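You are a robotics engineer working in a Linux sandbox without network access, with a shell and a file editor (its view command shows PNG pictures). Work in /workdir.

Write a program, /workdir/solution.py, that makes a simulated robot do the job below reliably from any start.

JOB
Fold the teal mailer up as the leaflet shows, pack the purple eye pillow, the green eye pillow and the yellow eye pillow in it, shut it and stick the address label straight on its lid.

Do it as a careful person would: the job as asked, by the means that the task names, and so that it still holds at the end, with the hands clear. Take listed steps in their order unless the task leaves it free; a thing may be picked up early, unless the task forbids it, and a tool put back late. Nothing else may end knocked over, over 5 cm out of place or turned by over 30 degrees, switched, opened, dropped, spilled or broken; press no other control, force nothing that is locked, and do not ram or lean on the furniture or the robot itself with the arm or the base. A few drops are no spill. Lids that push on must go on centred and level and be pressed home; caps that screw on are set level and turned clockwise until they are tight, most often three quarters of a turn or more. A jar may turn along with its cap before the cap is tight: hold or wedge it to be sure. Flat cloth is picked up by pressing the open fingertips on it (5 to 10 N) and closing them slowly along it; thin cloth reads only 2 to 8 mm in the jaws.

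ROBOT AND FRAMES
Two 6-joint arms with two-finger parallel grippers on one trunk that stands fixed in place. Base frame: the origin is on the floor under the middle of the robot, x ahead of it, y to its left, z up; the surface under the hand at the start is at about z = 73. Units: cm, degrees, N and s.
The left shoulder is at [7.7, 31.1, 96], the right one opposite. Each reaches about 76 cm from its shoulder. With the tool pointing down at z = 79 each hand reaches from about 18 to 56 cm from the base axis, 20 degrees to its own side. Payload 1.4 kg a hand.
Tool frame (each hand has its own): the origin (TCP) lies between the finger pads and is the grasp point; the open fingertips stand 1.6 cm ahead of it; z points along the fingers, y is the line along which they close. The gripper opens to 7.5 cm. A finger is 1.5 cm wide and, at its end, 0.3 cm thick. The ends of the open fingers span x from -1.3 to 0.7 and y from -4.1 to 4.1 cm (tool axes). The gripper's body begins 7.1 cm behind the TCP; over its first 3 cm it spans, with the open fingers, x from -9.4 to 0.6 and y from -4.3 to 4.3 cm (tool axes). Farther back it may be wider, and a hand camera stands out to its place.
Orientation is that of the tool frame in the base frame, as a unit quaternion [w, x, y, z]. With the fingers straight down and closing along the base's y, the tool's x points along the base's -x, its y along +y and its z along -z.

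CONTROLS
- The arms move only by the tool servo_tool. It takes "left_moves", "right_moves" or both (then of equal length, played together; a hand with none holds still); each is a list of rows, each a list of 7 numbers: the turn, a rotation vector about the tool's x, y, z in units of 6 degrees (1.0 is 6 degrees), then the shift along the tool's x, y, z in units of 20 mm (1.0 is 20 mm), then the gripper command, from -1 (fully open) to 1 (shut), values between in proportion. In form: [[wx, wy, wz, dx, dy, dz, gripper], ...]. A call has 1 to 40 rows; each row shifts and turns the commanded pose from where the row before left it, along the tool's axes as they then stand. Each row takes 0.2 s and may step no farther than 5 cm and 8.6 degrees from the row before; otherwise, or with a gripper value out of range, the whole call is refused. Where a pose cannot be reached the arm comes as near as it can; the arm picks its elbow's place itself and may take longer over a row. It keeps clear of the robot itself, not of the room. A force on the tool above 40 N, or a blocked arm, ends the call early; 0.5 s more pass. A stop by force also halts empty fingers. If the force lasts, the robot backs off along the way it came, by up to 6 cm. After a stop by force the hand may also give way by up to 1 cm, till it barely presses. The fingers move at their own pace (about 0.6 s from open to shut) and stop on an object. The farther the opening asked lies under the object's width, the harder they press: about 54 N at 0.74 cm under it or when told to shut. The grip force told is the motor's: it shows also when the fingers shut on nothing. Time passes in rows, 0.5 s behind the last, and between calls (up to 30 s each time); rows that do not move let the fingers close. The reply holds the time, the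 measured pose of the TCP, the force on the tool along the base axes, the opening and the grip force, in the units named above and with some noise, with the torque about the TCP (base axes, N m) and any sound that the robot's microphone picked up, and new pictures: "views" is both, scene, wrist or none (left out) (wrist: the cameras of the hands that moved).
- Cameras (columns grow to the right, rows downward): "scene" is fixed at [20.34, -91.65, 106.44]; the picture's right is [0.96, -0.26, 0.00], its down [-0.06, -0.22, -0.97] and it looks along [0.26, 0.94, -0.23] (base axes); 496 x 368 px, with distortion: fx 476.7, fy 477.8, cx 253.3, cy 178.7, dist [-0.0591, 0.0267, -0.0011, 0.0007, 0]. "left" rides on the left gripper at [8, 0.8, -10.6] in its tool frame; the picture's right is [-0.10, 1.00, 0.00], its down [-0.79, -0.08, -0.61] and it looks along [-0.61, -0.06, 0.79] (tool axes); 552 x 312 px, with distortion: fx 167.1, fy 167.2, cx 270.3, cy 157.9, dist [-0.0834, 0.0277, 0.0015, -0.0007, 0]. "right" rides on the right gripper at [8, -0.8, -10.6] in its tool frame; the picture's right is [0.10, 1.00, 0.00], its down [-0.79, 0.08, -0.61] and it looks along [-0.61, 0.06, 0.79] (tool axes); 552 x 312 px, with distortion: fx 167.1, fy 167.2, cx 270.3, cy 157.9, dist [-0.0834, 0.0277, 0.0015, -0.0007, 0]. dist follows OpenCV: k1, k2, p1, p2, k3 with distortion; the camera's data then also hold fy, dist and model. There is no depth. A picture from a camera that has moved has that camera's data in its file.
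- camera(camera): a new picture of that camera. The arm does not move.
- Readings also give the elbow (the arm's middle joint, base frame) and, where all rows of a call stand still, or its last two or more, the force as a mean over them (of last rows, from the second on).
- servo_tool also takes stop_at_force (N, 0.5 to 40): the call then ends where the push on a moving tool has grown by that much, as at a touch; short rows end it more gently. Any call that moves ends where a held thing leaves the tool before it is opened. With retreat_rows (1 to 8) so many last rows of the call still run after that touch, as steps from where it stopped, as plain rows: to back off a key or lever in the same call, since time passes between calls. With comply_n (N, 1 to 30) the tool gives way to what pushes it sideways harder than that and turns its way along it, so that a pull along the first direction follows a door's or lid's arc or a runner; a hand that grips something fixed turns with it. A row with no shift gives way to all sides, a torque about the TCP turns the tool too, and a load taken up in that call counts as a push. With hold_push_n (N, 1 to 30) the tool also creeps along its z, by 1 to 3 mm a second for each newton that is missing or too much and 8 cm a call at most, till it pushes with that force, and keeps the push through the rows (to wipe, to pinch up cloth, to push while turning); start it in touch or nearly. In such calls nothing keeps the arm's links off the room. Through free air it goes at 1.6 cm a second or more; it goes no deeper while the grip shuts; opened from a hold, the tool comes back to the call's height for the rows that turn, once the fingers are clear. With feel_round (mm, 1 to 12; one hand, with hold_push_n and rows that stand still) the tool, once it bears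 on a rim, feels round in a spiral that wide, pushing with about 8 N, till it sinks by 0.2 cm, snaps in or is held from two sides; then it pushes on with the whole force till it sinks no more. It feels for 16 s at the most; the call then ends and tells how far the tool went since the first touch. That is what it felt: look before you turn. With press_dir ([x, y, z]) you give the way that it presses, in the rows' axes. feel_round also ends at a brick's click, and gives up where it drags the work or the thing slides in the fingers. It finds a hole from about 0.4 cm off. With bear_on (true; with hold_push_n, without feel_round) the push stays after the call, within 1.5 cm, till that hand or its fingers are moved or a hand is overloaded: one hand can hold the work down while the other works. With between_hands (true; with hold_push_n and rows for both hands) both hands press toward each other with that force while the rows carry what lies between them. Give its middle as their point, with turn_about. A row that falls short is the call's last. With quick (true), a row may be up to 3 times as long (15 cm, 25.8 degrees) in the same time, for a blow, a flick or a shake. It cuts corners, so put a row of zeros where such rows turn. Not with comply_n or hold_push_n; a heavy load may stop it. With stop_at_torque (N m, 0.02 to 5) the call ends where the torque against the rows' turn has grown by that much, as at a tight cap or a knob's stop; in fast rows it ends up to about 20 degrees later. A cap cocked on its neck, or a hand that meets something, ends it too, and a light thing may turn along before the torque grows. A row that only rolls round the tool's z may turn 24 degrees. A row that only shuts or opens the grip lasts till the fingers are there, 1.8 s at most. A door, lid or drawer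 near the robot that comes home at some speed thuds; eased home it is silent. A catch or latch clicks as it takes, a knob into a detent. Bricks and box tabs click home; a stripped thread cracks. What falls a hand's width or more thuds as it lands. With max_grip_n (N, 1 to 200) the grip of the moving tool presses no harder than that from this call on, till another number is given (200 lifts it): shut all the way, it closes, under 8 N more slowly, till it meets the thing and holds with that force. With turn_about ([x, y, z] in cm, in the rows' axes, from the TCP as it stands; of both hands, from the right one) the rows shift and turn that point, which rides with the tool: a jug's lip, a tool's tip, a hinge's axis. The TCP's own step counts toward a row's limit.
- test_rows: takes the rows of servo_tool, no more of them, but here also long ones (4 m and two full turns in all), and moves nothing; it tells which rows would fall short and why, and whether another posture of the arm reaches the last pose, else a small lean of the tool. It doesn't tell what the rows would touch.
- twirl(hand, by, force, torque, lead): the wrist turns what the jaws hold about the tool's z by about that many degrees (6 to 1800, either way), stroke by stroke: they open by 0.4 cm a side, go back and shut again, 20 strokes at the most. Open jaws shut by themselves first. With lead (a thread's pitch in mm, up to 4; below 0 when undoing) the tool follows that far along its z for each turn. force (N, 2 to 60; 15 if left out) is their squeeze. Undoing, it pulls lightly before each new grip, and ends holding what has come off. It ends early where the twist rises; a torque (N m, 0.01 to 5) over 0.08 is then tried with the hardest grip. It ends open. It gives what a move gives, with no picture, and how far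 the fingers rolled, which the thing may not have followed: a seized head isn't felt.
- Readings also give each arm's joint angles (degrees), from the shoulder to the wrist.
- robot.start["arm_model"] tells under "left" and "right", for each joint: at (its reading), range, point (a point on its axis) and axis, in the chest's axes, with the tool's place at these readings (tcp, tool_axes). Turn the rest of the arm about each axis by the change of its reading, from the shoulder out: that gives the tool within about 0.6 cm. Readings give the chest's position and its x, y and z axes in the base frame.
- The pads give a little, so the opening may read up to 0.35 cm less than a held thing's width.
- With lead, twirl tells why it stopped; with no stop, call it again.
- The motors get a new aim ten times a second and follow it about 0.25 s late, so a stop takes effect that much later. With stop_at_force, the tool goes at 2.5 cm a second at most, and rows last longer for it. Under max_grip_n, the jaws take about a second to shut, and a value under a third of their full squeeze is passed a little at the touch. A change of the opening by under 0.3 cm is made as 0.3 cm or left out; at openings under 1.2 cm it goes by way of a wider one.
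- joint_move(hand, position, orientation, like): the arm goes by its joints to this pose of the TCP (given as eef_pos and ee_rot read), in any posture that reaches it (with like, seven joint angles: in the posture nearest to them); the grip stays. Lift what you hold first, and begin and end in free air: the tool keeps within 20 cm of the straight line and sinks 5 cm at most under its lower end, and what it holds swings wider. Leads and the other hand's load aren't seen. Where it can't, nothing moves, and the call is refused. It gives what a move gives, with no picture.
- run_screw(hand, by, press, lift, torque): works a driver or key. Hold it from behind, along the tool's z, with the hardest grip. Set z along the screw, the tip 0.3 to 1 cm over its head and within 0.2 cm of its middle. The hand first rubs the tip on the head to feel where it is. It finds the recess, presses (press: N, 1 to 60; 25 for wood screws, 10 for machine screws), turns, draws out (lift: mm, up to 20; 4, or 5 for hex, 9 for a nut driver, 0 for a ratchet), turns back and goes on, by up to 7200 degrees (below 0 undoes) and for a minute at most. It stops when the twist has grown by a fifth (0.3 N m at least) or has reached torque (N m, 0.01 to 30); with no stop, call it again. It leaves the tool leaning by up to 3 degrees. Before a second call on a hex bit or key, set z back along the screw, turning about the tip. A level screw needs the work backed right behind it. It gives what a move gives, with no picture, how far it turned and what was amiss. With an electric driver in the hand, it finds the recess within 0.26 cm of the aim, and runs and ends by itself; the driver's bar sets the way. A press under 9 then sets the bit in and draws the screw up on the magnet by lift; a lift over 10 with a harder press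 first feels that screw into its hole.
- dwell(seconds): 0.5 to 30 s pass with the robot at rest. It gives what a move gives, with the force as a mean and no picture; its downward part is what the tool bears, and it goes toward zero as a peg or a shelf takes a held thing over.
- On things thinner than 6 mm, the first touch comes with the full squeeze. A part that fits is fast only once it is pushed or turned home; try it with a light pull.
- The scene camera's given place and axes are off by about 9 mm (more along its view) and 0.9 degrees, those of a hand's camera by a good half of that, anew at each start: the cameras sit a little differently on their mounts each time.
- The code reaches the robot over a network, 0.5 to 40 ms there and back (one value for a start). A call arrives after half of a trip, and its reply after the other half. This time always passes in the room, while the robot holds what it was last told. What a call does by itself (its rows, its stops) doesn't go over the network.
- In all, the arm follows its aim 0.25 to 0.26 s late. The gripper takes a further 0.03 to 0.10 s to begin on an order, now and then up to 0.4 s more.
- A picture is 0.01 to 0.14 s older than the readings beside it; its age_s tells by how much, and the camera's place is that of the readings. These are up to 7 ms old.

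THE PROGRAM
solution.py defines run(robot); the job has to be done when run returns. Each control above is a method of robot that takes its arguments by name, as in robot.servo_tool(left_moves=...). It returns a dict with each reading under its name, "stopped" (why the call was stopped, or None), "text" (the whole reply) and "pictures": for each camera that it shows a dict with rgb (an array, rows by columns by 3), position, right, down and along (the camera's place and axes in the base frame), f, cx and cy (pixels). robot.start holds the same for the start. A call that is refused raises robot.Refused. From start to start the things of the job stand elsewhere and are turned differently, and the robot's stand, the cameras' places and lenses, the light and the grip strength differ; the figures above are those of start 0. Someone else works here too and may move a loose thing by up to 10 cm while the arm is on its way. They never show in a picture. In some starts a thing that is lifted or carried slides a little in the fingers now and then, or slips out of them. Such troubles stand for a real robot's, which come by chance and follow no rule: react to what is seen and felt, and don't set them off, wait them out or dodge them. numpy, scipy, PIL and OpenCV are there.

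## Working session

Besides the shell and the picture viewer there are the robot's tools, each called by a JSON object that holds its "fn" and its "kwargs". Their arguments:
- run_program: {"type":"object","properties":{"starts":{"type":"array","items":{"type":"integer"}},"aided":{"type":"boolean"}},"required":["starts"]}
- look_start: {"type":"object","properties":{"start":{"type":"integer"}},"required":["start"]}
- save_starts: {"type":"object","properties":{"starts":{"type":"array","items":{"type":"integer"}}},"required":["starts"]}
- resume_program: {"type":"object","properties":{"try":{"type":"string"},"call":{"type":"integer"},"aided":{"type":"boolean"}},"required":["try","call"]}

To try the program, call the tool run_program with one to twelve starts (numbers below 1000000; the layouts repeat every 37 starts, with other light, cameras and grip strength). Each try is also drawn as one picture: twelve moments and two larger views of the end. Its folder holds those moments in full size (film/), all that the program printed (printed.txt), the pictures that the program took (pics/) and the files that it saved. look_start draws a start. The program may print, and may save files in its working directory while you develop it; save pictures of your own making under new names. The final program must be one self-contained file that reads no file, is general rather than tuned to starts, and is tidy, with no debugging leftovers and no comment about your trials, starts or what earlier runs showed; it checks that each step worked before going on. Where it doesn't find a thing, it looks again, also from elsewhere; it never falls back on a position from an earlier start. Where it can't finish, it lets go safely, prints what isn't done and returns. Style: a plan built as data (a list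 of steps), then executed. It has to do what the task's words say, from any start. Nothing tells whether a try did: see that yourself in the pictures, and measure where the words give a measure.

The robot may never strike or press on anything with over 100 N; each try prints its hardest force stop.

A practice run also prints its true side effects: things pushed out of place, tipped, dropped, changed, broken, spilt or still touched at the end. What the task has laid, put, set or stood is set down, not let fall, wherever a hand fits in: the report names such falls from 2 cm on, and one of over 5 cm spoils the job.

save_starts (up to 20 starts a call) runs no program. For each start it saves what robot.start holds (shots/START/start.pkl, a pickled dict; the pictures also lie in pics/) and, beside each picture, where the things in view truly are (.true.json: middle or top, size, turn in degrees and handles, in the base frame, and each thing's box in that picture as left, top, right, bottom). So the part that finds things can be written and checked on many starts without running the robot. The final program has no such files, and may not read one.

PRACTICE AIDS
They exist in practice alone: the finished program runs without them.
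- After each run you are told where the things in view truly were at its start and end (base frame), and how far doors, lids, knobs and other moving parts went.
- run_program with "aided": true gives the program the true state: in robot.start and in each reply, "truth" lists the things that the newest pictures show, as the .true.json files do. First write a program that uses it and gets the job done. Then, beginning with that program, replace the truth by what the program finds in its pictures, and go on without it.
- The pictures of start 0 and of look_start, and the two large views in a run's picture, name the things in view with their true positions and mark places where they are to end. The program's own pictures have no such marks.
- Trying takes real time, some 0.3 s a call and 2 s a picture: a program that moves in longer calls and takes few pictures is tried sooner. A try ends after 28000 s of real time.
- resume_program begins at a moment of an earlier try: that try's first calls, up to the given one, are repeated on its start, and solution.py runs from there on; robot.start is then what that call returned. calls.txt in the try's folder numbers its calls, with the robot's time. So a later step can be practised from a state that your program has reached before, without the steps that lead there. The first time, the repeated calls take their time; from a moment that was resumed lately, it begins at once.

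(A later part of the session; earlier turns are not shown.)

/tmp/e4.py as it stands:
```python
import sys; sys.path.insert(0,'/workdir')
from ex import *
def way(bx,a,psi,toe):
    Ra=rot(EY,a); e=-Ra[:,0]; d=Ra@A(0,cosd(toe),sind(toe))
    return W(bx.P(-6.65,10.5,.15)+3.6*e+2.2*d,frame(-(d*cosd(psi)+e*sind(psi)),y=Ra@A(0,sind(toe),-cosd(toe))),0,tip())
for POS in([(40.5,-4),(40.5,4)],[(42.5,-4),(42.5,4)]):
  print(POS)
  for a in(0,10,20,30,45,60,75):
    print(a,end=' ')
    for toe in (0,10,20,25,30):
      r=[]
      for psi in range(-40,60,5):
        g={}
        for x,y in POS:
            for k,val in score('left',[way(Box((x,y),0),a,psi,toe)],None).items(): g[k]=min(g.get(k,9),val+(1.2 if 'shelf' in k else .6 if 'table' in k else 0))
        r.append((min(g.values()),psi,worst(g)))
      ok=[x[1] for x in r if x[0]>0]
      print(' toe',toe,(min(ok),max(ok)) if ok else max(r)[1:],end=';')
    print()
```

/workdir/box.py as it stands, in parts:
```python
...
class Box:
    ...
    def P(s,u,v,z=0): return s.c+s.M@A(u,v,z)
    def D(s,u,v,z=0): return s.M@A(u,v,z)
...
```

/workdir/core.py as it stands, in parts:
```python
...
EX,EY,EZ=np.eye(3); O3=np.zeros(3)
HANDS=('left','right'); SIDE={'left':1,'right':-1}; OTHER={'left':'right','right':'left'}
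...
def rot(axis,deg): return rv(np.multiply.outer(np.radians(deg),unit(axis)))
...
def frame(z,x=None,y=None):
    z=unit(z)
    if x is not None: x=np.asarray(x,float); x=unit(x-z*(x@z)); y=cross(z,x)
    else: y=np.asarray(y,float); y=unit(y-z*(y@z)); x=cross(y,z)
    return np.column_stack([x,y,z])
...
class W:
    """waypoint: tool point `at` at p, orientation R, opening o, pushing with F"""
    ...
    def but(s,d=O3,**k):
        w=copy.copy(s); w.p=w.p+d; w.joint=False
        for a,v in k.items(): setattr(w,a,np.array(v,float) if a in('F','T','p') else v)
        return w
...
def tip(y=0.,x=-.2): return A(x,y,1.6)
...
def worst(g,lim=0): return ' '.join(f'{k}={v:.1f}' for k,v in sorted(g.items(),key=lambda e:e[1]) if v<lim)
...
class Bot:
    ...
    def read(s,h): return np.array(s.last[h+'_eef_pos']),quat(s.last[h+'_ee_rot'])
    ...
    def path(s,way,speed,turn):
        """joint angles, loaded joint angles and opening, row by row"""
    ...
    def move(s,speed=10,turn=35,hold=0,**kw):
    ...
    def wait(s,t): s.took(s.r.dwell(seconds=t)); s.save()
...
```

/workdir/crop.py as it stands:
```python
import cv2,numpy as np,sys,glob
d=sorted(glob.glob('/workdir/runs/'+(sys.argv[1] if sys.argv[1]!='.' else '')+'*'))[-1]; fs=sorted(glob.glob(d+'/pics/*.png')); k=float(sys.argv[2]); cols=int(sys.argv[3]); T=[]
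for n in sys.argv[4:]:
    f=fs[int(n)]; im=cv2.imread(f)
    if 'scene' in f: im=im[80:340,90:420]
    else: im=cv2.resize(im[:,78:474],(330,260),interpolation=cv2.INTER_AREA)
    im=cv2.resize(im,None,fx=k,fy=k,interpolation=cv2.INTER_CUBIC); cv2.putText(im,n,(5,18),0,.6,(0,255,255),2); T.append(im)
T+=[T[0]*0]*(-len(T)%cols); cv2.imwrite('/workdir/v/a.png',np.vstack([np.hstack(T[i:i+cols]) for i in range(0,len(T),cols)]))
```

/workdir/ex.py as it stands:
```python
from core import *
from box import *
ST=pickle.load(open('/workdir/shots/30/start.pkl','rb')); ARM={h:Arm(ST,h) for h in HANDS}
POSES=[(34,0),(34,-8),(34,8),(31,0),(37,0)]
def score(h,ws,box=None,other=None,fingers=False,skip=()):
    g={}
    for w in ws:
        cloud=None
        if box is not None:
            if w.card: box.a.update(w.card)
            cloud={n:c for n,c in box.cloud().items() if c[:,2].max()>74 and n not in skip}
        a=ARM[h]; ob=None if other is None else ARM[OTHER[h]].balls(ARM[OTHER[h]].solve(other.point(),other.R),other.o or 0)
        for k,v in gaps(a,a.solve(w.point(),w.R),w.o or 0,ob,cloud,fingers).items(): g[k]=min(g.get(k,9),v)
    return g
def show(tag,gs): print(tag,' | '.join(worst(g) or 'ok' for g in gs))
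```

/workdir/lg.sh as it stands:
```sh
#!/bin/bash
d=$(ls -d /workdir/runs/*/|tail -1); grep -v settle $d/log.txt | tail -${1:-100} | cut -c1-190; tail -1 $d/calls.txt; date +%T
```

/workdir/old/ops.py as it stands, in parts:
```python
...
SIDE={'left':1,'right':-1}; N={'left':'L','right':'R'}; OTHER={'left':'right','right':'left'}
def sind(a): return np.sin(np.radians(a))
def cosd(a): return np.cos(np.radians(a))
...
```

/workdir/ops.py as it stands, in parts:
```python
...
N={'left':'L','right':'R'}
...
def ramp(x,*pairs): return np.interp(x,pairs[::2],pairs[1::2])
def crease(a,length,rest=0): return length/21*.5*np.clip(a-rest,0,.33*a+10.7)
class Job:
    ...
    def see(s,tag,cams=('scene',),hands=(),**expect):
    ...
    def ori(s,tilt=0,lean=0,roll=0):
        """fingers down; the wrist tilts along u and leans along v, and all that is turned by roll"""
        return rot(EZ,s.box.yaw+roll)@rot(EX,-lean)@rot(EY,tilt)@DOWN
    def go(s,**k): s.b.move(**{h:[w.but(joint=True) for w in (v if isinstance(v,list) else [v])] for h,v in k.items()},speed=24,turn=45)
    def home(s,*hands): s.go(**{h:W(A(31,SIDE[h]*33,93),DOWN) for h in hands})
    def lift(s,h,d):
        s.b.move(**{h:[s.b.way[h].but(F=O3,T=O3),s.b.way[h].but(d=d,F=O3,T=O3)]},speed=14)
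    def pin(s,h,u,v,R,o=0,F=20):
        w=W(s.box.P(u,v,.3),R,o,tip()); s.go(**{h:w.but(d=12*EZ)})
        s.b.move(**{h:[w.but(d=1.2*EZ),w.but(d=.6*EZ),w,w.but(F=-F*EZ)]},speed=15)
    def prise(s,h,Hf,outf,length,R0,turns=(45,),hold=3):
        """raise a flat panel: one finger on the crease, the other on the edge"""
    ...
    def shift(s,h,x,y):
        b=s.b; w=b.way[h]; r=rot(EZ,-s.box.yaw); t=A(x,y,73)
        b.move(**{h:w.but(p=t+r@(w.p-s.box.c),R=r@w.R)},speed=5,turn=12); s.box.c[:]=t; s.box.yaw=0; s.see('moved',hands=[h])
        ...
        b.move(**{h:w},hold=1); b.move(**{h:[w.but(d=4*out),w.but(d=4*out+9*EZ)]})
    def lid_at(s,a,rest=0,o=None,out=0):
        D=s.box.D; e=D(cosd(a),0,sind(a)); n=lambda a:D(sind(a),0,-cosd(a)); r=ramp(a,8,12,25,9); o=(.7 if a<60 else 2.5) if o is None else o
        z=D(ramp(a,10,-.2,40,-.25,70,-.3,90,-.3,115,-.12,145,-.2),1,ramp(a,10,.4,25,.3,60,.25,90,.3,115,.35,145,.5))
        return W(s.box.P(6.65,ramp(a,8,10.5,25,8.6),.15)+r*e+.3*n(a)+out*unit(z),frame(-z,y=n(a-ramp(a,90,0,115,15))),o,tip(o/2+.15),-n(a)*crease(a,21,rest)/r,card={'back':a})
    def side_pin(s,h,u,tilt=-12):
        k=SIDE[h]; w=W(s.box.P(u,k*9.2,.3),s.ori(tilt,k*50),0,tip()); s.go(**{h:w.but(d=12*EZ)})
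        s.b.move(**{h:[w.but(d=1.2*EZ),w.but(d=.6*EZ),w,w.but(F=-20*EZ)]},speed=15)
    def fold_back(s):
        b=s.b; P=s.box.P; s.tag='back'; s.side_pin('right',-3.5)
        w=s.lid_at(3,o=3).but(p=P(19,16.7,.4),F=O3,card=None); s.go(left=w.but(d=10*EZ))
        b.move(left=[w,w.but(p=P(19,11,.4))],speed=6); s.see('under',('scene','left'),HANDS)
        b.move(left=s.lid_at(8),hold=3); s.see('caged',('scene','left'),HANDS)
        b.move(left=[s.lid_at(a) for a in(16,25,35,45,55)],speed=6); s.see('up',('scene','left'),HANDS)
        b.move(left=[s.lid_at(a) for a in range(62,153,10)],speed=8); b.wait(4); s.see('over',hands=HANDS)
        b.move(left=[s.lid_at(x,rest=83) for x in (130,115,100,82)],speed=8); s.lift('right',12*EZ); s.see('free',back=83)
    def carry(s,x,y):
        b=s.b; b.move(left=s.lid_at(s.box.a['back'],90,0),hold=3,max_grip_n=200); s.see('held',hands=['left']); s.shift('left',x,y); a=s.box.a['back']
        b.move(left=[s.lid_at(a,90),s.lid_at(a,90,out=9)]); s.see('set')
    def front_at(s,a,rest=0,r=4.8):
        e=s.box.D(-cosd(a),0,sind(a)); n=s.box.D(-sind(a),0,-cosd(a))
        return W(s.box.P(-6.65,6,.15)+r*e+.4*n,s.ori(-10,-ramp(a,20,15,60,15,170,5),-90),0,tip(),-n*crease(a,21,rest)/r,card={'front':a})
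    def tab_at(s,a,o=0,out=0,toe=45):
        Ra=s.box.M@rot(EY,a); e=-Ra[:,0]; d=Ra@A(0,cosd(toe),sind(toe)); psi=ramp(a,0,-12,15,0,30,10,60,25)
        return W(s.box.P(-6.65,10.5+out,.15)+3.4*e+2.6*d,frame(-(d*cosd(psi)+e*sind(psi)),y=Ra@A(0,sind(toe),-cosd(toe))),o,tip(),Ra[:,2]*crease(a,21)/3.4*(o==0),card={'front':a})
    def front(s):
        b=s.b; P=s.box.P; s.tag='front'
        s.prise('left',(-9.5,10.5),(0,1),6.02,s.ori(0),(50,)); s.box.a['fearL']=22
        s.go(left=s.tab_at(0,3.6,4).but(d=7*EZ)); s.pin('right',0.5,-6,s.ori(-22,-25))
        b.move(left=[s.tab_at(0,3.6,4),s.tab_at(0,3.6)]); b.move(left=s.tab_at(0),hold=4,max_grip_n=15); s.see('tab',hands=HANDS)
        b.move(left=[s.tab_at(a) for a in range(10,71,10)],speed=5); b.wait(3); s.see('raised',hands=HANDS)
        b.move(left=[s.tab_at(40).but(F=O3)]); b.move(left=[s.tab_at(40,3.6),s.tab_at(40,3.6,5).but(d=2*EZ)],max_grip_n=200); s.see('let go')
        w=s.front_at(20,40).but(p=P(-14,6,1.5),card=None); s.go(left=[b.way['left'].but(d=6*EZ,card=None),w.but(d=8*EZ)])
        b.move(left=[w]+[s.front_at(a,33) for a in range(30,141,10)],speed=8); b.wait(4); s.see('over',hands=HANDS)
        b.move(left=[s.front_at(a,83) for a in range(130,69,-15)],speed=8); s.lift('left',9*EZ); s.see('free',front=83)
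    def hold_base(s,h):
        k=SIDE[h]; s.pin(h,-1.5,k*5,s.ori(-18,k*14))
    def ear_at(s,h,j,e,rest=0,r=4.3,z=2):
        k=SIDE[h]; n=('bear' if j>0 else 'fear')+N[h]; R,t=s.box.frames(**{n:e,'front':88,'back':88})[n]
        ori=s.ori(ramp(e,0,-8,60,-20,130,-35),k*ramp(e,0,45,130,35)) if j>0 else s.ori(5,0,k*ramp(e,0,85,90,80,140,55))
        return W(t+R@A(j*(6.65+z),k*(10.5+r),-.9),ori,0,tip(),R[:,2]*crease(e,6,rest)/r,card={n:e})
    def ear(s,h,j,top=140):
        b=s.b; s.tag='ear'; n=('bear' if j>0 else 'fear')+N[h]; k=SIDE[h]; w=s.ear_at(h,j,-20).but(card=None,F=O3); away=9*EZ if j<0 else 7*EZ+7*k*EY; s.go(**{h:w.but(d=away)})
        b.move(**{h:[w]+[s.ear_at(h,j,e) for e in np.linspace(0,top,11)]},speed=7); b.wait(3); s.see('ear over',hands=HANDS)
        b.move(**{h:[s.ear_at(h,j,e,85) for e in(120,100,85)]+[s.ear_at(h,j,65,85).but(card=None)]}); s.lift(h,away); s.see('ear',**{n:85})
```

```bash
cd /workdir && python3 - <<'E'
s=open('ops.py').read()
s=s.replace("r=ramp(a,8,12,25,9); o=","r=ramp(a,8,12,25,9,100,9,135,9.8); o=")
s=s.replace("def lid_at(s,a,rest=0,o=None,out=0):","def lid_at(s,a,rest=0,o=None,out=0,du=None):").replace("z=D(ramp(a,10,-.2,40,-.25,70,-.3,90,-.3,115,-.12,145,-.2),1,ramp(a,10,.4,25,.3,60,.25,90,.3,115,.35,145,.5))","z=D(ramp(a,10,-.2,40,-.25,70,-.3,90,-.3,115,-.12,145,-.1) if du is None else du,1,ramp(a,10,.4,25,.3,60,.25,90,.3,115,.35,145,.42))")
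s=s.replace("ramp(a,8,10.5,25,8.6)","ramp(a,8,10.5,25,8.6,70,8.6,100,8.9)")
a=s.index("    def fold_back("); b=s.index("    def front_at(")
s=s[:a]+'''    def fold_back(s):
        b=s.b; P=s.box.P; s.tag='back'; s.side_pin('right',-3.5)
        w=s.lid_at(3,o=3).but(p=P(19,16.7,.4),F=O3,card=None); s.go(left=w.but(d=10*EZ))
        b.move(left=[w,w.but(p=P(19,11,.4))],speed=6)
        b.move(left=s.lid_at(8),hold=3)
        b.move(left=[s.lid_at(a) for a in(16,25,35,45,55)],speed=6)
        b.move(left=[s.lid_at(a) for a in range(66,157,10)],speed=8); b.wait(4); s.see('over',hands=HANDS)
        b.move(left=[s.lid_at(x,rest=83) for x in (130,115,100,85)],speed=8)
    def carry(s,x,y):
        b=s.b; w=s.lid_at(85,90,0,du=0); b.move(left=w.but(o=2.5)); b.move(left=w,hold=2,max_grip_n=200); s.lift('right',12*EZ); s.see('held',hands=['left']); s.shift('left',x,y)
        w=s.lid_at(80,90,0,du=0).but(o=4.5); b.move(left=w,hold=1); b.move(left=w.but(d=s.box.D(-1.2,8.5,2.5))); s.see('set')
'''+s[b:]
s=s.replace("def front_at(s,a,rest=0,r=4.8):\n","def front_at(s,a,rest=0):\n        r=ramp(a,40,4.8,80,5.3,115,5.3,140,4.8)\n")
s=s.replace("toe=45):","toe=30):").replace("psi=ramp(a,0,-12,15,0,30,10,60,25)","psi=ramp(a,0,0,20,12,45,25,70,33)").replace("+3.4*e+2.6*d","+3.6*e+2.2*d")
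s=s.replace("6.02,s.ori(0),(50,)); s.box.a['fearL']=22","6.02,s.ori(0),(40,),2); s.box.a['fearL']=13")
s=s.replace("[s.tab_at(0,3.6,4),s.tab_at(0,3.6)]","[s.tab_at(0,2.2,5),s.tab_at(0,2.2)]").replace("s.tab_at(0,3.6,4).but(d=7*EZ)","s.tab_at(0,2.2,5).but(d=7*EZ)")
s=s.replace("[s.tab_at(40,3.6),s.tab_at(40,3.6,5).but(d=2*EZ)]","[s.tab_at(35,3),s.tab_at(35,3,5).but(d=1.5*EZ)]").replace("[s.tab_at(40).but(F=O3)]","[s.tab_at(35).but(F=O3)]")
s=s.replace("**{n:e,'front':88,'back':88}","**{n:e}")
s+='''    def roll(s,h):
        b=s.b; P=s.box.P; k=SIDE[h]; s.tag='roll'
        def at(v,z,lean,o,**card): return W(P(-1,k*v,z),s.ori(-15,k*lean),o,tip(-k*(o/2+.15)),card={n+N[h]:a for n,a in card.items()})
        w=at(25,.9,40,0); s.go(**{h:w.but(d=9*EZ)})
        b.move(**{h:[w,at(21,1,50,0),at(19.2,2.2,50,0,outer=12)]+[at(10.8+8.6*cosd(a),.15+8.6*sind(a),50,0,outer=a-5,inner=40) for a in range(25,96,14)]},speed=8); s.see('up',hands=[h])
        b.move(**{h:[at(8.6,9.3,50,3.5),at(7,8.6,46,5.5)]},speed=5); s.see('open',hands=[h])
        b.move(**{h:[at(6.4,6.9,38,5.6)]},speed=5); s.see('level',hands=[h])
        b.move(**{h:[at(6.6,5,20,4.5),at(7.2,3.6,6,3.6)]},speed=5); s.see('down',hands=[h])
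        b.move(**{h:[at(8,3,0,2.7),at(9,2.7,0,1.7)]},speed=3); s.see('in',hands=[h])
        w=W(P(-1,k*10.46,2.7),s.ori(-15),0,tip()); b.move(**{h:w},hold=3,max_grip_n=25); s.see('shut',hands=[h])
        b.move(**{h:w.but(o=4)},hold=1,max_grip_n=200); s.lift(h,9*EZ); s.see('rolled')
'''
open('ops.py','w').write(s)
E
cat > solution.py <<'E'
import sys; sys.path.insert(0,'/workdir')
from ops import *
def run(robot):
    j=Job(robot); b=j.b; D=j.box.D; P=j.box.P
    j.fold_back(); j.carry(40.5,0); j.home('right'); j.front()
    if j.box.a['front']<65: return
    j.lift('right',12*EZ); j.hold_base('right'); j.ear('left',-1); j.ear('left',1)
    j.prise('left',(0,17.9),(0,1),6.37,j.ori(-12),(45,50)); j.box.a['innerL']=28
    j.roll('left')
E
python3 mock.py 30 032 38
```

```text
back left [56. 18. 73.] {} pillow2:finger=-0.8 table:plate=-0.2
back left [55. 12. 75.] {'back': 8} pillow2:plate=-0.3 table:plate=-0.0
back left [43. 11. 82.] {'back': 96} wingL:plate=-0.2
over left [42. 11. 82.] {'back': 100} wingL:plate=-0.1
held left [48.  9. 82.] {'back': 85} wingL:plate=-0.3
ear left [41. 18. 73.] {} wingL:plate=-0.6
ear left [41. 18. 73.] {} wingL:plate=-0.8 lid:plate=-0.1 bearL:plate=-0.0
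ear left [41. 18. 73.] {} wingL:plate=-0.6 lid:plate=-0.0
ear left [41. 18. 73.] {} wingL:plate=-0.7
ear left [41. 18. 73.] {} wingL:plate=-0.6
ear left [41. 18. 73.] {} wingL:plate=-0.8 lid:plate=-0.2 fearL:plate=-0.1 bearL:plate=-0.1
ear left [41. 17. 73.] {} wingL:plate=-0.3 lid:plate=-0.2
ear left [41. 17. 73.] {} wingL:plate=-0.7
level left [40.  7. 77.] {} innerL:plate=-0.5
down left [40.  8. 76.] {} innerL:plate=-1.0
down left [40.  9. 76.] {} innerL:plate=-1.5
in left [40. 10. 76.] {} innerL:plate=-1.4
dry run: 72 calls 180 s
```

```bash
cd /workdir && sed -i "s/(0,17.9),(0,1),6.37,j.ori(-12)/(-1.5,17.9),(0,1),6.37,j.ori(-15)/" solution.py && python3 mock.py 30 032 38 | tail -6
```

```text
ear left [39. 17. 73.] {} fearL:plate=-0.1
level left [40.  7. 77.] {} innerL:plate=-0.5
down left [40.  8. 76.] {} innerL:plate=-1.0
down left [40.  9. 76.] {} innerL:plate=-1.5
in left [40. 10. 76.] {} innerL:plate=-1.4
dry run: 72 calls 180 s
```

{"fn": "resume_program", "kwargs": {"try": "032_start30", "call": 38, "aided": true}}

```text
start 30: the program ran to its end; ended at 163 s after 50 calls; force stops 0; side effects: order box is still touched; picture: runs/042_start30/film.png
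truly, at the start (base frame, cm): teal mailer middle [36.7, -0.6, 73.1], turned -88.0 degrees; eye pillow middle [27.8, 32.5, 73.9], turned 168.0 degrees; teal mailer inside top [37.1, -0.6, 73.3], turned -88.0 degrees; eye pillow middle [40.8, 34.3, 73.9], turned -74.0 degrees; eye pillow middle [60.6, 27.5, 73.9], turned 162.0 degrees; address label middle [46.6, -32.0, 80.5], turned -115.0 degrees; foam insert middle [36.7, 53.5, 75.3], turned -89.0 degrees; teal mailer front wall middle [26.8, -1.0, 73.1], turned to 0.0 degrees (shut 90.0, open 0.0); teal mailer right front ear middle [27.5, -14.5, 73.1], turned to -0.0 degrees (shut 90.0, open 0.0); gift tray middle [36.7, 72.0, 75.1], turned -90.0 degrees; teal mailer right outer wall middle [37.3, -14.7, 73.1], turned to 0.0 degrees (shut 90.0, open 0.0); teal mailer left front ear middle [26.3, 12.4, 73.1], turned to -0.0 degrees (shut 90.0, open 0.0); teal mailer right wall top middle [37.4, -18.3, 73.1], turned to 0.0 degrees (shut 90.0, open 0.0); teal mailer left outer wall middle [36.1, 13.5, 73.1], turned to 0.0 degrees (shut 90.0, open 0.0); teal mailer back wall middle [46.6, -0.2, 73.1], turned to -0.0 degrees (shut 90.0, open 0.0); teal mailer right inner wall middle [37.6, -21.8, 73.1], turned to 0.0 degrees (shut 90.0, open 0.0)
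truly, at the end (base frame, cm): teal mailer middle [41.2, 0.0, 73.1], turned -97.0 degrees; eye pillow middle [27.8, 32.5, 73.9], turned 168.0 degrees; teal mailer inside top [41.6, -0.1, 73.3], turned -97.0 degrees; eye pillow middle [40.8, 34.3, 73.9], turned -74.0 degrees; eye pillow middle [61.2, 22.4, 73.9], turned 164.0 degrees; address label middle [46.6, -32.0, 80.5], turned -115.0 degrees; teal mailer right outer wall middle [39.5, -14.0, 73.2], turned to 0.3 degrees (shut 90.0, open 0.0); teal mailer front wall middle [32.7, 1.0, 75.8], turned to 55.0 degrees (shut 90.0, open 0.0); teal mailer back wall middle [48.8, -1.0, 76.3], turned to 72.3 degrees (shut 90.0, open 0.0); teal mailer right front ear middle [31.2, -12.4, 75.7], turned to 1.0 degrees (shut 90.0, open 0.0); teal mailer right back ear middle [47.1, -14.3, 76.1], turned to -1.1 degrees (shut 90.0, open 0.0); teal mailer right wall top middle [39.0, -17.6, 73.2], turned to 0.8 degrees (shut 90.0, open 0.0); teal mailer left front ear middle [35.2, 14.2, 76.2], turned to 17.6 degrees (shut 90.0, open 0.0); teal mailer right inner wall middle [38.6, -20.7, 74.8], turned to 28.6 degrees (shut 90.0, open 0.0); teal mailer right lid wing middle [50.7, -13.4, 85.5], turned to -12.1 degrees (shut 90.0, open 0.0); teal mailer lid middle [51.6, -1.3, 85.6], turned to 0.6 degrees (shut 90.0, open 0.0)
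truly, parts that move: teal mailer front wall turns from 90 (shut) to 0 (open) degrees: 0 at the start, 0 to 97.5 on the way, 55 at the end; teal mailer right front ear turns from 90 (shut) to 0 (open) degrees: -0 at the start, -0 to 3 on the way, 1 at the end; teal mailer right outer wall turns from 90 (shut) to 0 (open) degrees: 0 at the start, 0 to 3.5 on the way, 0.3 at the end; teal mailer left front ear turns from 90 (shut) to 0 (open) degrees: -0 at the start, -0 to 39.7 on the way, 17.6 at the end; teal mailer right wall top turns from 90 (shut) to 0 (open) degrees: 0 at the start, 0 to 1.1 on the way, 0.8 at the end; teal mailer left outer wall turns from 90 (shut) to 0 (open) degrees: 0 at the start, -0.4 to 0.4 on the way, 0 at the end; teal mailer back wall turns from 90 (shut) to 0 (open) degrees: -0 at the start, -0.1 to 87.3 on the way, 72.3 at the end; teal mailer right inner wall turns from 90 (shut) to 0 (open) degrees: 0 at the start, 0 to 29.1 on the way, 28.6 at the end
```

```bash
cd /workdir && ./lg.sh | cut -c1-150; python3 crop.py . 1.2 4 -12 -11 -10 -9 -8 -7 -6 -5 -4 -3 -2 -1
```

```text
resumed True
[over] t=86.8 n=1 [36.6, 1.9, 73.1] -89.0 0 lbe=-7 llwg=15 rbe=-7 rfe=1 rlwg=-27
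     left err [2.   0.56 0.95] [ 0.9 -5.4  1.5] push [-2.4 -4.8 -6.7] o 2.53 3.0 q [   8.   34.  156.  -48.   30. -103.]
     right err [-0.33 -0.09 -0.46] [-0.9  1.7 -0.5] push [  0.2   0.1 -19.4] o 0.0 42.4 q [ 18.  40. 141. -33.  52.  33.]
[held] t=95.7 n=2 [36.4, 1.9, 73.2] -88.0 0 bw=81 lbe=-1 l=4 rbe=-1 rfe=1 rlwg=-12
     left err [0.09 0.07 0.21] [-0.3 -0.1  0.1] push [ 0.2 -0.4 -0.7] o 0.23 55.9 q [  4.  37. 114.  10.  18. -65.]
[moved] t=97.2 n=3 [39.9, 0.0, 73.2] -91.0 0 bw=82 lbe=-1 llwg=2 l=3 rfe=1 rlwg=-12
     left err [-0.46 -0.15  0.18] [-0.5  0.9 -0.1] push [ 1.1 -1.1 -1.1] o 0.23 56.3 q [  7.  45. 100.  15.  17. -62.]
[set] t=100.6 n=4 [39.9, 0.0, 73.1] -91.0 0 lbe=-1 llwg=8 rfe=1 rlwg=-12
  pinch 6.37 6.02 [-0.19 -0.19 -0.01]
[prised] t=123.1 n=5 [39.9, 0.0, 73.2] -91.0 0 bw=74 lbe=-1 lfe=14 llwg=8 riw=29
[tab] t=135.1 n=6 [39.9, 0.0, 73.1] -91.0 0 bw=74 lfe=30 rbe=-1 rfe=1
     left err [-0.16 -0.01 -0.06] [0.3 0.  0.2] push [ 0.1 -0.2  0.6] o 0.25 19.0 q [  3.  43. 137.  -6.  31.   8.]
     right err [-0.63 -0.11 -0.33] [-0.6  1.4  0.1] push [  0.5   0.8 -21.4] o 0.0 42.2 q [ 29.  36. 124. -10.  83.  34.]
[raised] t=141.9 n=7 [40.1, 0.0, 73.1] -92.0 0 bw=74 fw=64 lfe=30 rbe=-1
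     left err [ 0.54  0.21 -0.24] [ 0.1 -3.2 -0.8] push [ 3.4 -1.8  1.4] o 0.28 16.8 q [  4.  45. 117.  29.  44.  49.]
     right err [-0.61 -0.1  -0.36] [-0.5  1.3  0.1] push [  0.3   0.5 -20.9] o 0.0 42.2 q [ 29.  36. 124. -11.  83.  34.]
[let go] t=145.0 n=8 [40.1, 0.0, 73.1] -92.0 0 bw=74 fw=34 lfe=19 rbe=-1
[over] t=160.3 n=9 [40.9, 0.0, 73.2] -96.0 0 bw=73 fw=98 lfe=18 rbe=-1 riw=29
     left err [-1.61  0.61 -0.24] [ 1.6  3.  -0.1] push [ 6.3 -0.5 -6.9] o 0.0 43.2 q [ 43.  31. 112.  25.  87. -47.]
     right err [-0.3  -0.11 -0.35] [-0.3  0.7 -0.1] push [ -0.3   0.3 -20. ] o 0.0 42.3 q [ 29.  36. 124. -11.  83.  34.]
[free] t=163.4 n=10 [41.2, 0.0, 73.1] -97.0 0 bw=72 fw=55 lfe=18 rbe=-1 riw=29 rlwg=-12
88 163.4 s camera
21:03:31Traceback (most recent call last):
  File "/workdir/crop.py", line 4, in <module>
    f=fs[int(n)]; im=cv2.imread(f)
      ~~^^^^^^^^
IndexError: list index out of range
```

View /workdir/v/a.png

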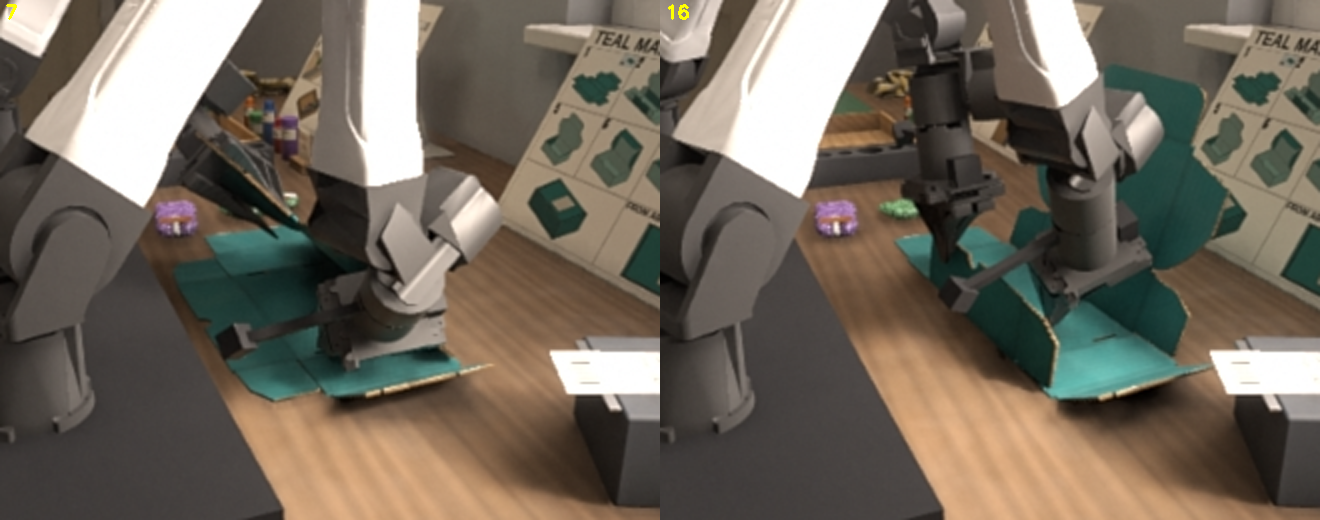

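```bash
cd /workdir && tail -8 runs/042_start30/calls.txt | tr '\n' ';'; cat > solution.py <<'E'
import sys; sys.path.insert(0,'/workdir')
from ops import *
def run(robot):
    s=Job(robot); b=s.b
    for t in(10,20,30):
        b.move(left=[s.front_at(a,60) for a in (70,85,100,110)],speed=8); s.see('on',hands=['left']); b.wait(t)
        b.move(left=[s.front_at(a,100) for a in (90,70,50)],speed=8); s.see('off %d'%t)
    b.wait(20); s.see('later')
E
```

```text
81 145.0 s camera;82 151.6 s servo_tool;83 155.8 s servo_tool;84 160.3 s dwell;85 160.3 s camera;86 161.8 s servo_tool;87 163.4 s servo_tool;88 163.4 s camera;
```

{"fn": "resume_program", "kwargs": {"try": "042_start30", "call": 86, "aided": true}}

```text
start 30: the program ran to its end; ended at 254 s after 17 calls; force stops 0; side effects: order box is still touched; picture: runs/043_start30/film.png
truly, at the start (base frame, cm): teal mailer middle [36.7, -0.6, 73.1], turned -88.0 degrees; eye pillow middle [27.8, 32.5, 73.9], turned 168.0 degrees; teal mailer inside top [37.1, -0.6, 73.3], turned -88.0 degrees; eye pillow middle [40.8, 34.3, 73.9], turned -74.0 degrees; eye pillow middle [60.6, 27.5, 73.9], turned 162.0 degrees; address label middle [46.6, -32.0, 80.5], turned -115.0 degrees; foam insert middle [36.7, 53.5, 75.3], turned -89.0 degrees; teal mailer front wall middle [26.8, -1.0, 73.1], turned to 0.0 degrees (shut 90.0, open 0.0); teal mailer right front ear middle [27.5, -14.5, 73.1], turned to -0.0 degrees (shut 90.0, open 0.0); gift tray middle [36.7, 72.0, 75.1], turned -90.0 degrees; teal mailer right outer wall middle [37.3, -14.7, 73.1], turned to 0.0 degrees (shut 90.0, open 0.0); teal mailer left front ear middle [26.3, 12.4, 73.1], turned to -0.0 degrees (shut 90.0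, open 0.0); teal mailer right wall top middle [37.4, -18.3, 73.1], turned to 0.0 degrees (shut 90.0, open 0.0); teal mailer left outer wall middle [36.1, 13.5, 73.1], turned to 0.0 degrees (shut 90.0, open 0.0); teal mailer back wall middle [46.6, -0.2, 73.1], turned to -0.0 degrees (shut 90.0, open 0.0); teal mailer right inner wall middle [37.6, -21.8, 73.1], turned to 0.0 degrees (shut 90.0, open 0.0)
truly, at the end (base frame, cm): teal mailer middle [41.4, 0.0, 73.1], turned -98.0 degrees; eye pillow middle [27.8, 32.5, 73.9], turned 168.0 degrees; teal mailer inside top [41.8, -0.1, 73.3], turned -98.0 degrees; eye pillow middle [40.8, 34.3, 73.9], turned -74.0 degrees; eye pillow middle [61.2, 22.4, 73.9], turned 164.0 degrees; address label middle [46.6, -32.0, 80.5], turned -115.0 degrees; teal mailer front wall middle [33.1, 1.1, 75.9], turned to 58.6 degrees (shut 90.0, open 0.0); teal mailer left front ear middle [35.7, 14.3, 76.2], turned to 14.2 degrees (shut 90.0, open 0.0); teal mailer right outer wall middle [39.4, -14.0, 73.2], turned to 0.3 degrees (shut 90.0, open 0.0); teal mailer back wall middle [49.0, -1.1, 76.3], turned to 72.3 degrees (shut 90.0, open 0.0); teal mailer right front ear middle [31.4, -12.3, 75.8], turned to 0.9 degrees (shut 90.0, open 0.0); teal mailer right back ear middle [47.1, -14.5, 76.1], turned to -1.0 degrees (shut 90.0, open 0.0); teal mailer right wall top middle [38.9, -17.6, 73.2], turned to 0.7 degrees (shut 90.0, open 0.0); teal mailer left outer wall middle [43.4, 13.9, 73.1], turned to -0.0 degrees (shut 90.0, open 0.0); teal mailer right inner wall middle [38.5, -20.6, 74.8], turned to 28.5 degrees (shut 90.0, open 0.0); teal mailer left wall top middle [43.9, 17.5, 73.2], turned to 0.7 degrees (shut 90.0, open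 0.0)
truly, parts that move: teal mailer front wall turns from 90 (shut) to 0 (open) degrees: 0 at the start, 0 to 100.7 on the way, 58.6 at the end; teal mailer right front ear turns from 90 (shut) to 0 (open) degrees: -0 at the start, -0 to 3 on the way, 0.9 at the end; teal mailer right outer wall turns from 90 (shut) to 0 (open) degrees: 0 at the start, 0 to 3.5 on the way, 0.3 at the end; teal mailer left front ear turns from 90 (shut) to 0 (open) degrees: -0 at the start, -0 to 39.7 on the way, 14.2 at the end; teal mailer right wall top turns from 90 (shut) to 0 (open) degrees: 0 at the start, 0 to 1.1 on the way, 0.7 at the end; teal mailer left outer wall turns from 90 (shut) to 0 (open) degrees: 0 at the start, -1 to 0.4 on the way, -0 at the end; teal mailer back wall turns from 90 (shut) to 0 (open) degrees: -0 at the start, -0.1 to 87.3 on the way, 72.3 at the end; teal mailer right inner wall turns from 90 (shut) to 0 (open) degrees: 0 at the start, 0 to 29.1 on the way, 28.5 at the end
```

```bash
cd /workdir && ./lg.sh | cut -c1-150
```

```text
resumed True
[on] t=163.2 n=1 [41.2, 0.0, 73.2] -97.0 0 bw=72 fw=97 lfe=18 rbe=-1 riw=29
     left err [-0.19  0.35  0.05] [0.6 0.1 0.3] push [ 5.  -1.1 -3.4] o 0.0 42.7 q [ 43.  26. 116.  22.  89. -50.]
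[off 10] t=175.4 n=2 [41.2, 0.0, 73.1] -97.0 0 bw=72 fw=56 lfe=17 riw=29
[on] t=177.0 n=3 [41.2, 0.0, 73.2] -97.0 0 bw=72 fw=98 lfe=17 riw=29
     left err [-0.46  0.15  0.09] [0.3 0.6 0.2] push [ 5.6 -0.9 -4. ] o 0.0 43.1 q [ 43.  26. 116.  23.  88. -52.]
[off 20] t=199.2 n=4 [41.3, 0.0, 73.1] -98.0 0 bw=72 fw=57 lfe=15 riw=29
[on] t=200.8 n=5 [41.3, 0.0, 73.2] -98.0 0 bw=72 fw=101 lfe=14 riw=29
     left err [-0.32  0.08  0.13] [0.1 0.5 0.2] push [ 5.4 -0.9 -3.9] o 0.0 42.9 q [ 42.  26. 115.  23.  88. -53.]
[off 30] t=233.0 n=6 [41.4, 0.0, 73.1] -98.0 0 bw=72 fw=59 lfe=14 riw=29
[later] t=253.5 n=7 [41.4, 0.0, 73.1] -98.0 0 bw=72 fw=59 lfe=14 riw=28
103 253.6 s camera
21:08:25
```

```bash
cd /workdir && sed -i 's/for POS in(.*/for POS in([(40.5,-4),(40.5,4)],[(39,-4),(39,4)]):/; s/for a in(0,10,20,30,45,60,75)/for a in(55,65,75,85,95)/; s/for toe in (0,10,20,25,30)/for toe in (-20,-12,0,15)/; s/range(-40,60,5)/range(20,95,5)/' /tmp/e4.py && python3 /tmp/e4.py | cut -c1-200
```

```text
[(40.5, -4), (40.5, 4)]
55  toe -20 (60, 'q6=-7.3 q4=-7.2 shoulder:motor=-1.8 shelf:motor=-0.8'); toe -12 (55, 'q6=-3.3 q4=-0.5'); toe 0 (45, 65); toe 15 (35, 85);
65  toe -20 (45, 'q6=-6.7 shelf:wrist=-1.0 table:plate=-0.6'); toe -12 (40, 'q6=-2.9 table:plate=-0.9'); toe 0 (40, 65); toe 15 (30, 90);
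75  toe -20 (45, 'q6=-7.2'); toe -12 (45, 'q6=-3.3'); toe 0 (35, 65); toe 15 (30, 90);
85  toe -20 (50, 'q6=-7.4'); toe -12 (45, 'q6=-3.4'); toe 0 (35, 70); toe 15 (30, 90);
95  toe -20 (55, 'q6=-7.2'); toe -12 (50, 'q6=-3.3'); toe 0 (35, 75); toe 15 (35, 90);
[(39, -4), (39, 4)]
55  toe -20 (65, 'q6=-8.8 q4=-8.8 shoulder:motor=-3.5 shelf:motor=-1.2'); toe -12 (60, 'q6=-4.5 q4=-2.6 shoulder:motor=-1.5'); toe 0 (45, 60); toe 15 (35, 85);
65  toe -20 (45, 'q4=-7.3 shelf:wrist=-1.1 table:plate=-0.6 shelf:motor=-0.4 shoulder:motor=-0.2'); toe -12 (40, 'q6=-3.3 table:plate=-0.9 shelf:wrist=-0.6'); toe 0 (40, 60); toe 15 (30, 85);
75  toe -20 (45, 'q6=-7.7'); toe -12 (40, 'q6=-3.6'); toe 0 (35, 60); toe 15 (30, 90);
85  toe -20 (50, 'q6=-7.8'); toe -12 (45, 'q6=-3.7'); toe 0 (35, 65); toe 15 (30, 90);
95  toe -20 (55, 'q6=-7.7'); toe -12 (50, 'q6=-3.6'); toe 0 (35, 70); toe 15 (35, 90);
```

```bash
cd /workdir && cat > /tmp/e4.py <<'E'
import sys; sys.path.insert(0,'/workdir')
from ex import *
def way(bx,a,psi):
    Ra=rot(EY,a); e=-Ra[:,0]
    return W(bx.P(-6.65,11,.15)+3.3*e,frame(-(e*cosd(psi)+EY*sind(psi)),y=Ra[:,2]),0,tip())
for POS in([(40.5,-4)],[(40.5,4)],[(38,0)],[(43,0)]):
  print(POS)
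  for a in(90,110,120,130,140):
      r=[]
      for psi in range(-40,70,5):
        g={}
        for x,y in POS:
            bx=Box((x,y),0); bx.a['back']=75
            for k,val in score('left',[way(bx,a,psi)],bx).items(): g[k]=min(g.get(k,9),val)
        r.append((min(g.values()),psi,worst(g)))
      ok=[x[1] for x in r if x[0]>0]
      print('  ',a,(min(ok),max(ok)) if ok else max(r)[1:],end=';')
  print()
E
python3 /tmp/e4.py | cut -c1-260
```

```text
[(40.5, -4)]
   90 (-35, 55);   110 (-15, 55);   120 (45, 50);   130 (45, 50);   140 (50, 'table:camera=-0.3');
[(40.5, 4)]
   90 (-40, 55);   110 (-30, 55);   120 (40, 50);   130 (45, 50);   140 (50, 'q4=-0.6 table:camera=-0.3');
[(38, 0)]
   90 (-40, 55);   110 (-25, 55);   120 (45, 50);   130 (45, 50);   140 (50, 'table:camera=-0.3');
[(43, 0)]
   90 (-40, 55);   110 (-15, 55);   120 (40, 50);   130 (45, 50);   140 (55, 'table:camera=-1.2 q4=-0.2');
```

```bash
cd /workdir && sed -i 's/for a in(90,110,120,130,140)/for a in(25,35,45,60,75,100,115,125,135,142)/; s/bx.P(-6.65,11,.15)+3.3\*e/bx.P(-6.65,9.8,.15)+3.6*e/; s/range(-40,70,5)/range(-20,70,3)/; s/for POS in(.*/for POS in([(40.5,-4)],[(40.5,4)],[(39,0)],[(42,0)]):/' /tmp/e4.py && python3 /tmp/e4.py | cut -c1-330
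```

```text
[(40.5, -4)]
   25 (25, 'shelf:motor=-5.0 q4=-4.3 table:plate=-0.1');   35 (-8, 'shelf:motor=-3.1');   45 (-20, 25);   60 (-20, 58);   75 (-20, 58);   100 (-20, 55);   115 (-5, 55);   125 (49, 52);   135 (52, 'table:camera=-0.1 wingL:plate=-0.0');   142 (52, 'bearL:plate=-0.8 table:camera=-0.6 wingL:plate=-0.5');
[(40.5, 4)]
   25 (10, 'shelf:motor=-5.0 q4=-2.9');   35 (-8, 'shelf:motor=-3.1');   45 (-20, 22);   60 (-20, 58);   75 (-20, 58);   100 (-20, 55);   115 (-20, 55);   125 (46, 52);   135 (52, 'table:camera=-0.1 wingL:plate=-0.0');   142 (55, 'table:camera=-1.1 q4=-0.7 bearL:plate=-0.4');
[(39, 0)]
   25 (19, 'shelf:motor=-5.0 q4=-4.5');   35 (10, 'shelf:motor=-3.7');   45 (1, 'shelf:motor=-0.9');   60 (-20, 58);   75 (-20, 58);   100 (-20, 55);   115 (-17, 55);   125 (49, 52);   135 (52, 'table:camera=-0.1 wingL:plate=-0.0');   142 (52, 'bearL:plate=-0.8 table:camera=-0.6 wingL:plate=-0.5');
[(42, 0)]
   25 (19, 'shelf:motor=-5.0 q4=-5.0');   35 (7, 'shelf:motor=-2.3');   45 (-20, 37);   60 (-20, 58);   75 (-20, 58);   100 (-20, 55);   115 (-8, 55);   125 (49, 52);   135 (52, 'table:camera=-0.1 wingL:plate=-0.0');   142 (52, 'q4=-0.9 bearL:plate=-0.8 table:camera=-0.6 wingL:plate=-0.5');
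```

```bash
cd /workdir && python3 - <<'E'
s=open('ops.py').read()
a=s.index("    def front_at("); b=s.index("    def tab_at(")
s=s[:a]+'''    def front_at(s,a,o,rest=0,v=11,lean=None):
        e=s.box.D(-cosd(a),0,sind(a)); n=s.box.D(-sind(a),0,-cosd(a)); r=ramp(a,30,4.8,60,4.8,88,4,112,4,122,5,140,5)
        lean=ramp(a,30,-15,75,-12,88,-2,112,22,125,12) if lean is None else lean
        return W(s.box.P(-6.65,v,.15)+r*e+.2*n,s.ori(-8,lean,-90),o,tip(-o/2-.1),-n*crease(a,21,rest)/r*(o>0),card={'front':a})
'''+s[b:]
a=s.index("        w=s.front_at(20,40)"); b=s.index("    def hold_base(")
s=s[:a]+'''        w=s.front_at(20,7,40).but(p=P(-14,11,1.5),card=None); s.go(left=[b.way['left'].but(d=6*EZ,card=None),w.but(d=8*EZ)])
        b.move(left=[w]+[s.front_at(a,7,33) for a in range(28,89,10)],speed=8); b.move(left=s.front_at(88,0),hold=3,max_grip_n=200); s.see('pinched',hands=HANDS)
        b.move(left=[s.front_at(a,0) for a in(100,114)]); s.see('tilted',hands=HANDS)
        b.move(left=[s.front_at(116,1.3,v=11),s.front_at(120,1.3,v=9,lean=20)]+[s.front_at(a,3.5,v=9) for a in(128,138,148)],speed=6); b.wait(4); s.see('over',hands=HANDS)
        b.move(left=[s.front_at(a,3.5,83,v=9,lean=5) for a in (130,110,90,70)],speed=8); s.lift('left',9*EZ); s.see('free',front=83)
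'''+s[b:]
s=s.replace("s.pin('right',0.5,-6,s.ori(-22,-25))","s.pin('right',0.5,-6,s.ori(-22,-25),F=24)")
open('ops.py','w').write(s)
E
cat > solution.py <<'E'
import sys; sys.path.insert(0,'/workdir')
from ops import *
def run(robot):
    j=Job(robot); b=j.b; D=j.box.D; P=j.box.P
    j.front()
    if j.box.a['front']<65: return
    j.lift('right',12*EZ); j.hold_base('right'); j.ear('left',-1); j.ear('left',1)
    j.prise('left',(-1.5,17.9),(0,1),6.37,j.ori(-15),(45,50)); j.box.a['innerL']=28
    j.roll('left')
E
grep -n " 10[0-9]\.[0-9] s" runs/042_start30/calls.txt; python3 mock.py 30 042 56
```

```text
56:56 100.6 s servo_tool
57:57 100.6 s camera
58:58 102.7 s servo_tool
59:59 106.6 s servo_tool
60:60 108.2 s servo_tool
pinched left [35. 11. 77.] {'front': 114} tuck:wrist=-0.2 lid:wrist=-0.1
tilted left [35. 11. 77.] {'front': 116} tuck:wrist=-0.6 lid:wrist=-0.4
tilted left [36.  9. 77.] {'front': 120} tuck:wrist=-1.3 lid:wrist=-1.0
tilted left [36.  9. 77.] {'front': 128} tuck:wrist=-0.5
tilted left [37.  9. 77.] {'front': 138} tuck:wrist=-1.3 lid:wrist=-0.8
tilted left [38.  9. 76.] {'front': 148} tuck:wrist=-1.9 lid:wrist=-1.6
ear left [39. 18. 73.] {} fearL:plate=-0.6
ear left [39. 18. 73.] {} fearL:plate=-0.5
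ear left [39. 18. 73.] {} fearL:plate=-0.8
ear left [39. 17. 73.] {} fearL:plate=-0.1
level left [39.  7. 77.] {} innerL:plate=-0.5
down left [39.  8. 76.] {} innerL:plate=-1.0
down left [39.  9. 76.] {} innerL:plate=-1.5
in left [39. 10. 76.] {} innerL:plate=-1.4
dry run: 60 calls 146 s
```

```bash
cd /workdir && sed -i "s/88,-2,112,22,125,12)/88,-2,112,22,128,8,148,3)/; s/s.front_at(120,1.3,v=9,lean=20)/s.front_at(120,1.3,v=9,lean=16)/" ops.py && python3 mock.py 30 042 58 | head -5
```

```text
pinched left [35. 11. 77.] {'front': 114} tuck:wrist=-0.1 lid:wrist=-0.0
tilted left [35. 11. 77.] {'front': 116} tuck:wrist=-0.4 lid:wrist=-0.3
ear left [39. 18. 73.] {} fearL:plate=-0.6
ear left [39. 18. 73.] {} fearL:plate=-0.5
ear left [39. 18. 73.] {} fearL:plate=-0.8
```

{"fn": "resume_program", "kwargs": {"try": "042_start30", "call": 58, "aided": true}}

```text
start 30: the program crashed; ended at 271 s after 91 calls; force stops 0; side effects: order box is still touched; picture: runs/044_start30/film.png
truly, at the start (base frame, cm): teal mailer middle [36.7, -0.6, 73.1], turned -88.0 degrees; eye pillow middle [27.8, 32.5, 73.9], turned 168.0 degrees; teal mailer inside top [37.1, -0.6, 73.3], turned -88.0 degrees; eye pillow middle [40.8, 34.3, 73.9], turned -74.0 degrees; eye pillow middle [60.6, 27.5, 73.9], turned 162.0 degrees; address label middle [46.6, -32.0, 80.5], turned -115.0 degrees; foam insert middle [36.7, 53.5, 75.3], turned -89.0 degrees; teal mailer front wall middle [26.8, -1.0, 73.1], turned to 0.0 degrees (shut 90.0, open 0.0); teal mailer right front ear middle [27.5, -14.5, 73.1], turned to -0.0 degrees (shut 90.0, open 0.0); gift tray middle [36.7, 72.0, 75.1], turned -90.0 degrees; teal mailer right outer wall middle [37.3, -14.7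, 73.1], turned to 0.0 degrees (shut 90.0, open 0.0); teal mailer left front ear middle [26.3, 12.4, 73.1], turned to -0.0 degrees (shut 90.0, open 0.0); teal mailer right wall top middle [37.4, -18.3, 73.1], turned to 0.0 degrees (shut 90.0, open 0.0); teal mailer left outer wall middle [36.1, 13.5, 73.1], turned to 0.0 degrees (shut 90.0, open 0.0); teal mailer back wall middle [46.6, -0.2, 73.1], turned to -0.0 degrees (shut 90.0, open 0.0); teal mailer right inner wall middle [37.6, -21.8, 73.1], turned to 0.0 degrees (shut 90.0, open 0.0)
truly, at the end (base frame, cm): teal mailer middle [40.0, 0.3, 73.1], turned -93.0 degrees; eye pillow middle [27.8, 32.5, 73.9], turned 168.0 degrees; teal mailer inside top [40.4, 0.3, 73.3], turned -93.0 degrees; eye pillow middle [40.8, 34.3, 73.9], turned -74.0 degrees; eye pillow middle [61.2, 22.4, 73.9], turned 164.0 degrees; address label middle [46.6, -32.0, 80.5], turned -115.0 degrees; teal mailer left inner wall middle [41.2, 21.3, 74.0], turned to 16.9 degrees (shut 90.0, open 0.0); teal mailer left wall top middle [41.0, 17.9, 73.2], turned to -0.7 degrees (shut 90.0, open 0.0); teal mailer front wall middle [32.0, 0.8, 76.1], turned to 65.8 degrees (shut 90.0, open 0.0); teal mailer right outer wall middle [39.1, -13.8, 73.2], turned to 0.2 degrees (shut 90.0, open 0.0); teal mailer left outer wall middle [40.8, 14.4, 73.2], turned to 0.1 degrees (shut 90.0, open 0.0); teal mailer right front ear middle [31.3, -12.7, 76.0], turned to 0.5 degrees (shut 90.0, open 0.0); teal mailer left front ear middle [35.4, 11.5, 77.2], turned to 81.7 degrees (shut 90.0, open 0.0); teal mailer back wall middle [47.4, -0.2, 76.3], turned to 75.8 degrees (shut 90.0, open 0.0); teal mailer left back ear middle [45.3, 11.4, 76.9],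 turned to 72.2 degrees (shut 90.0, open 0.0); teal mailer right wall top middle [38.9, -17.4, 73.2], turned to 0.9 degrees (shut 90.0, open 0.0)
truly, parts that move: teal mailer front wall turns from 90 (shut) to 0 (open) degrees: 0 at the start, 0 to 124.1 on the way, 65.8 at the end; teal mailer right front ear turns from 90 (shut) to 0 (open) degrees: -0 at the start, -0 to 3 on the way, 0.5 at the end; teal mailer right outer wall turns from 90 (shut) to 0 (open) degrees: 0 at the start, 0 to 3.5 on the way, 0.2 at the end; teal mailer left front ear turns from 90 (shut) to 0 (open) degrees: -0 at the start, -0.1 to 143.9 on the way, 81.7 at the end; teal mailer right wall top turns from 90 (shut) to 0 (open) degrees: 0 at the start, 0 to 1.1 on the way, 0.9 at the end; teal mailer left outer wall turns from 90 (shut) to 0 (open) degrees: 0 at the start, -0.1 to 0.4 on the way, 0.1 at the end; teal mailer back wall turns from 90 (shut) to 0 (open) degrees: -0 at the start, -0.1 to 87.3 on the way, 75.8 at the end; teal mailer right inner wall turns from 90 (shut) to 0 (open) degrees: 0 at the start, 0 to 29.1 on the way, 28.7 at the end
Traceback (most recent call last):
  File "solution.py", line 8, in run
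    j.prise('left',(-1.5,17.9),(0,1),6.37,j.ori(-15),(45,50)); j.box.a['innerL']=28
    ~~~~~~~^^^^^^^^^^^^^^^^^^^^^^^^^^^^^^^^^^^^^^^^^^^^^^^^^^
  File "/workdir/ops.py", line 64, in prise
    raise RuntimeError('no prise')
RuntimeError: no prise
```

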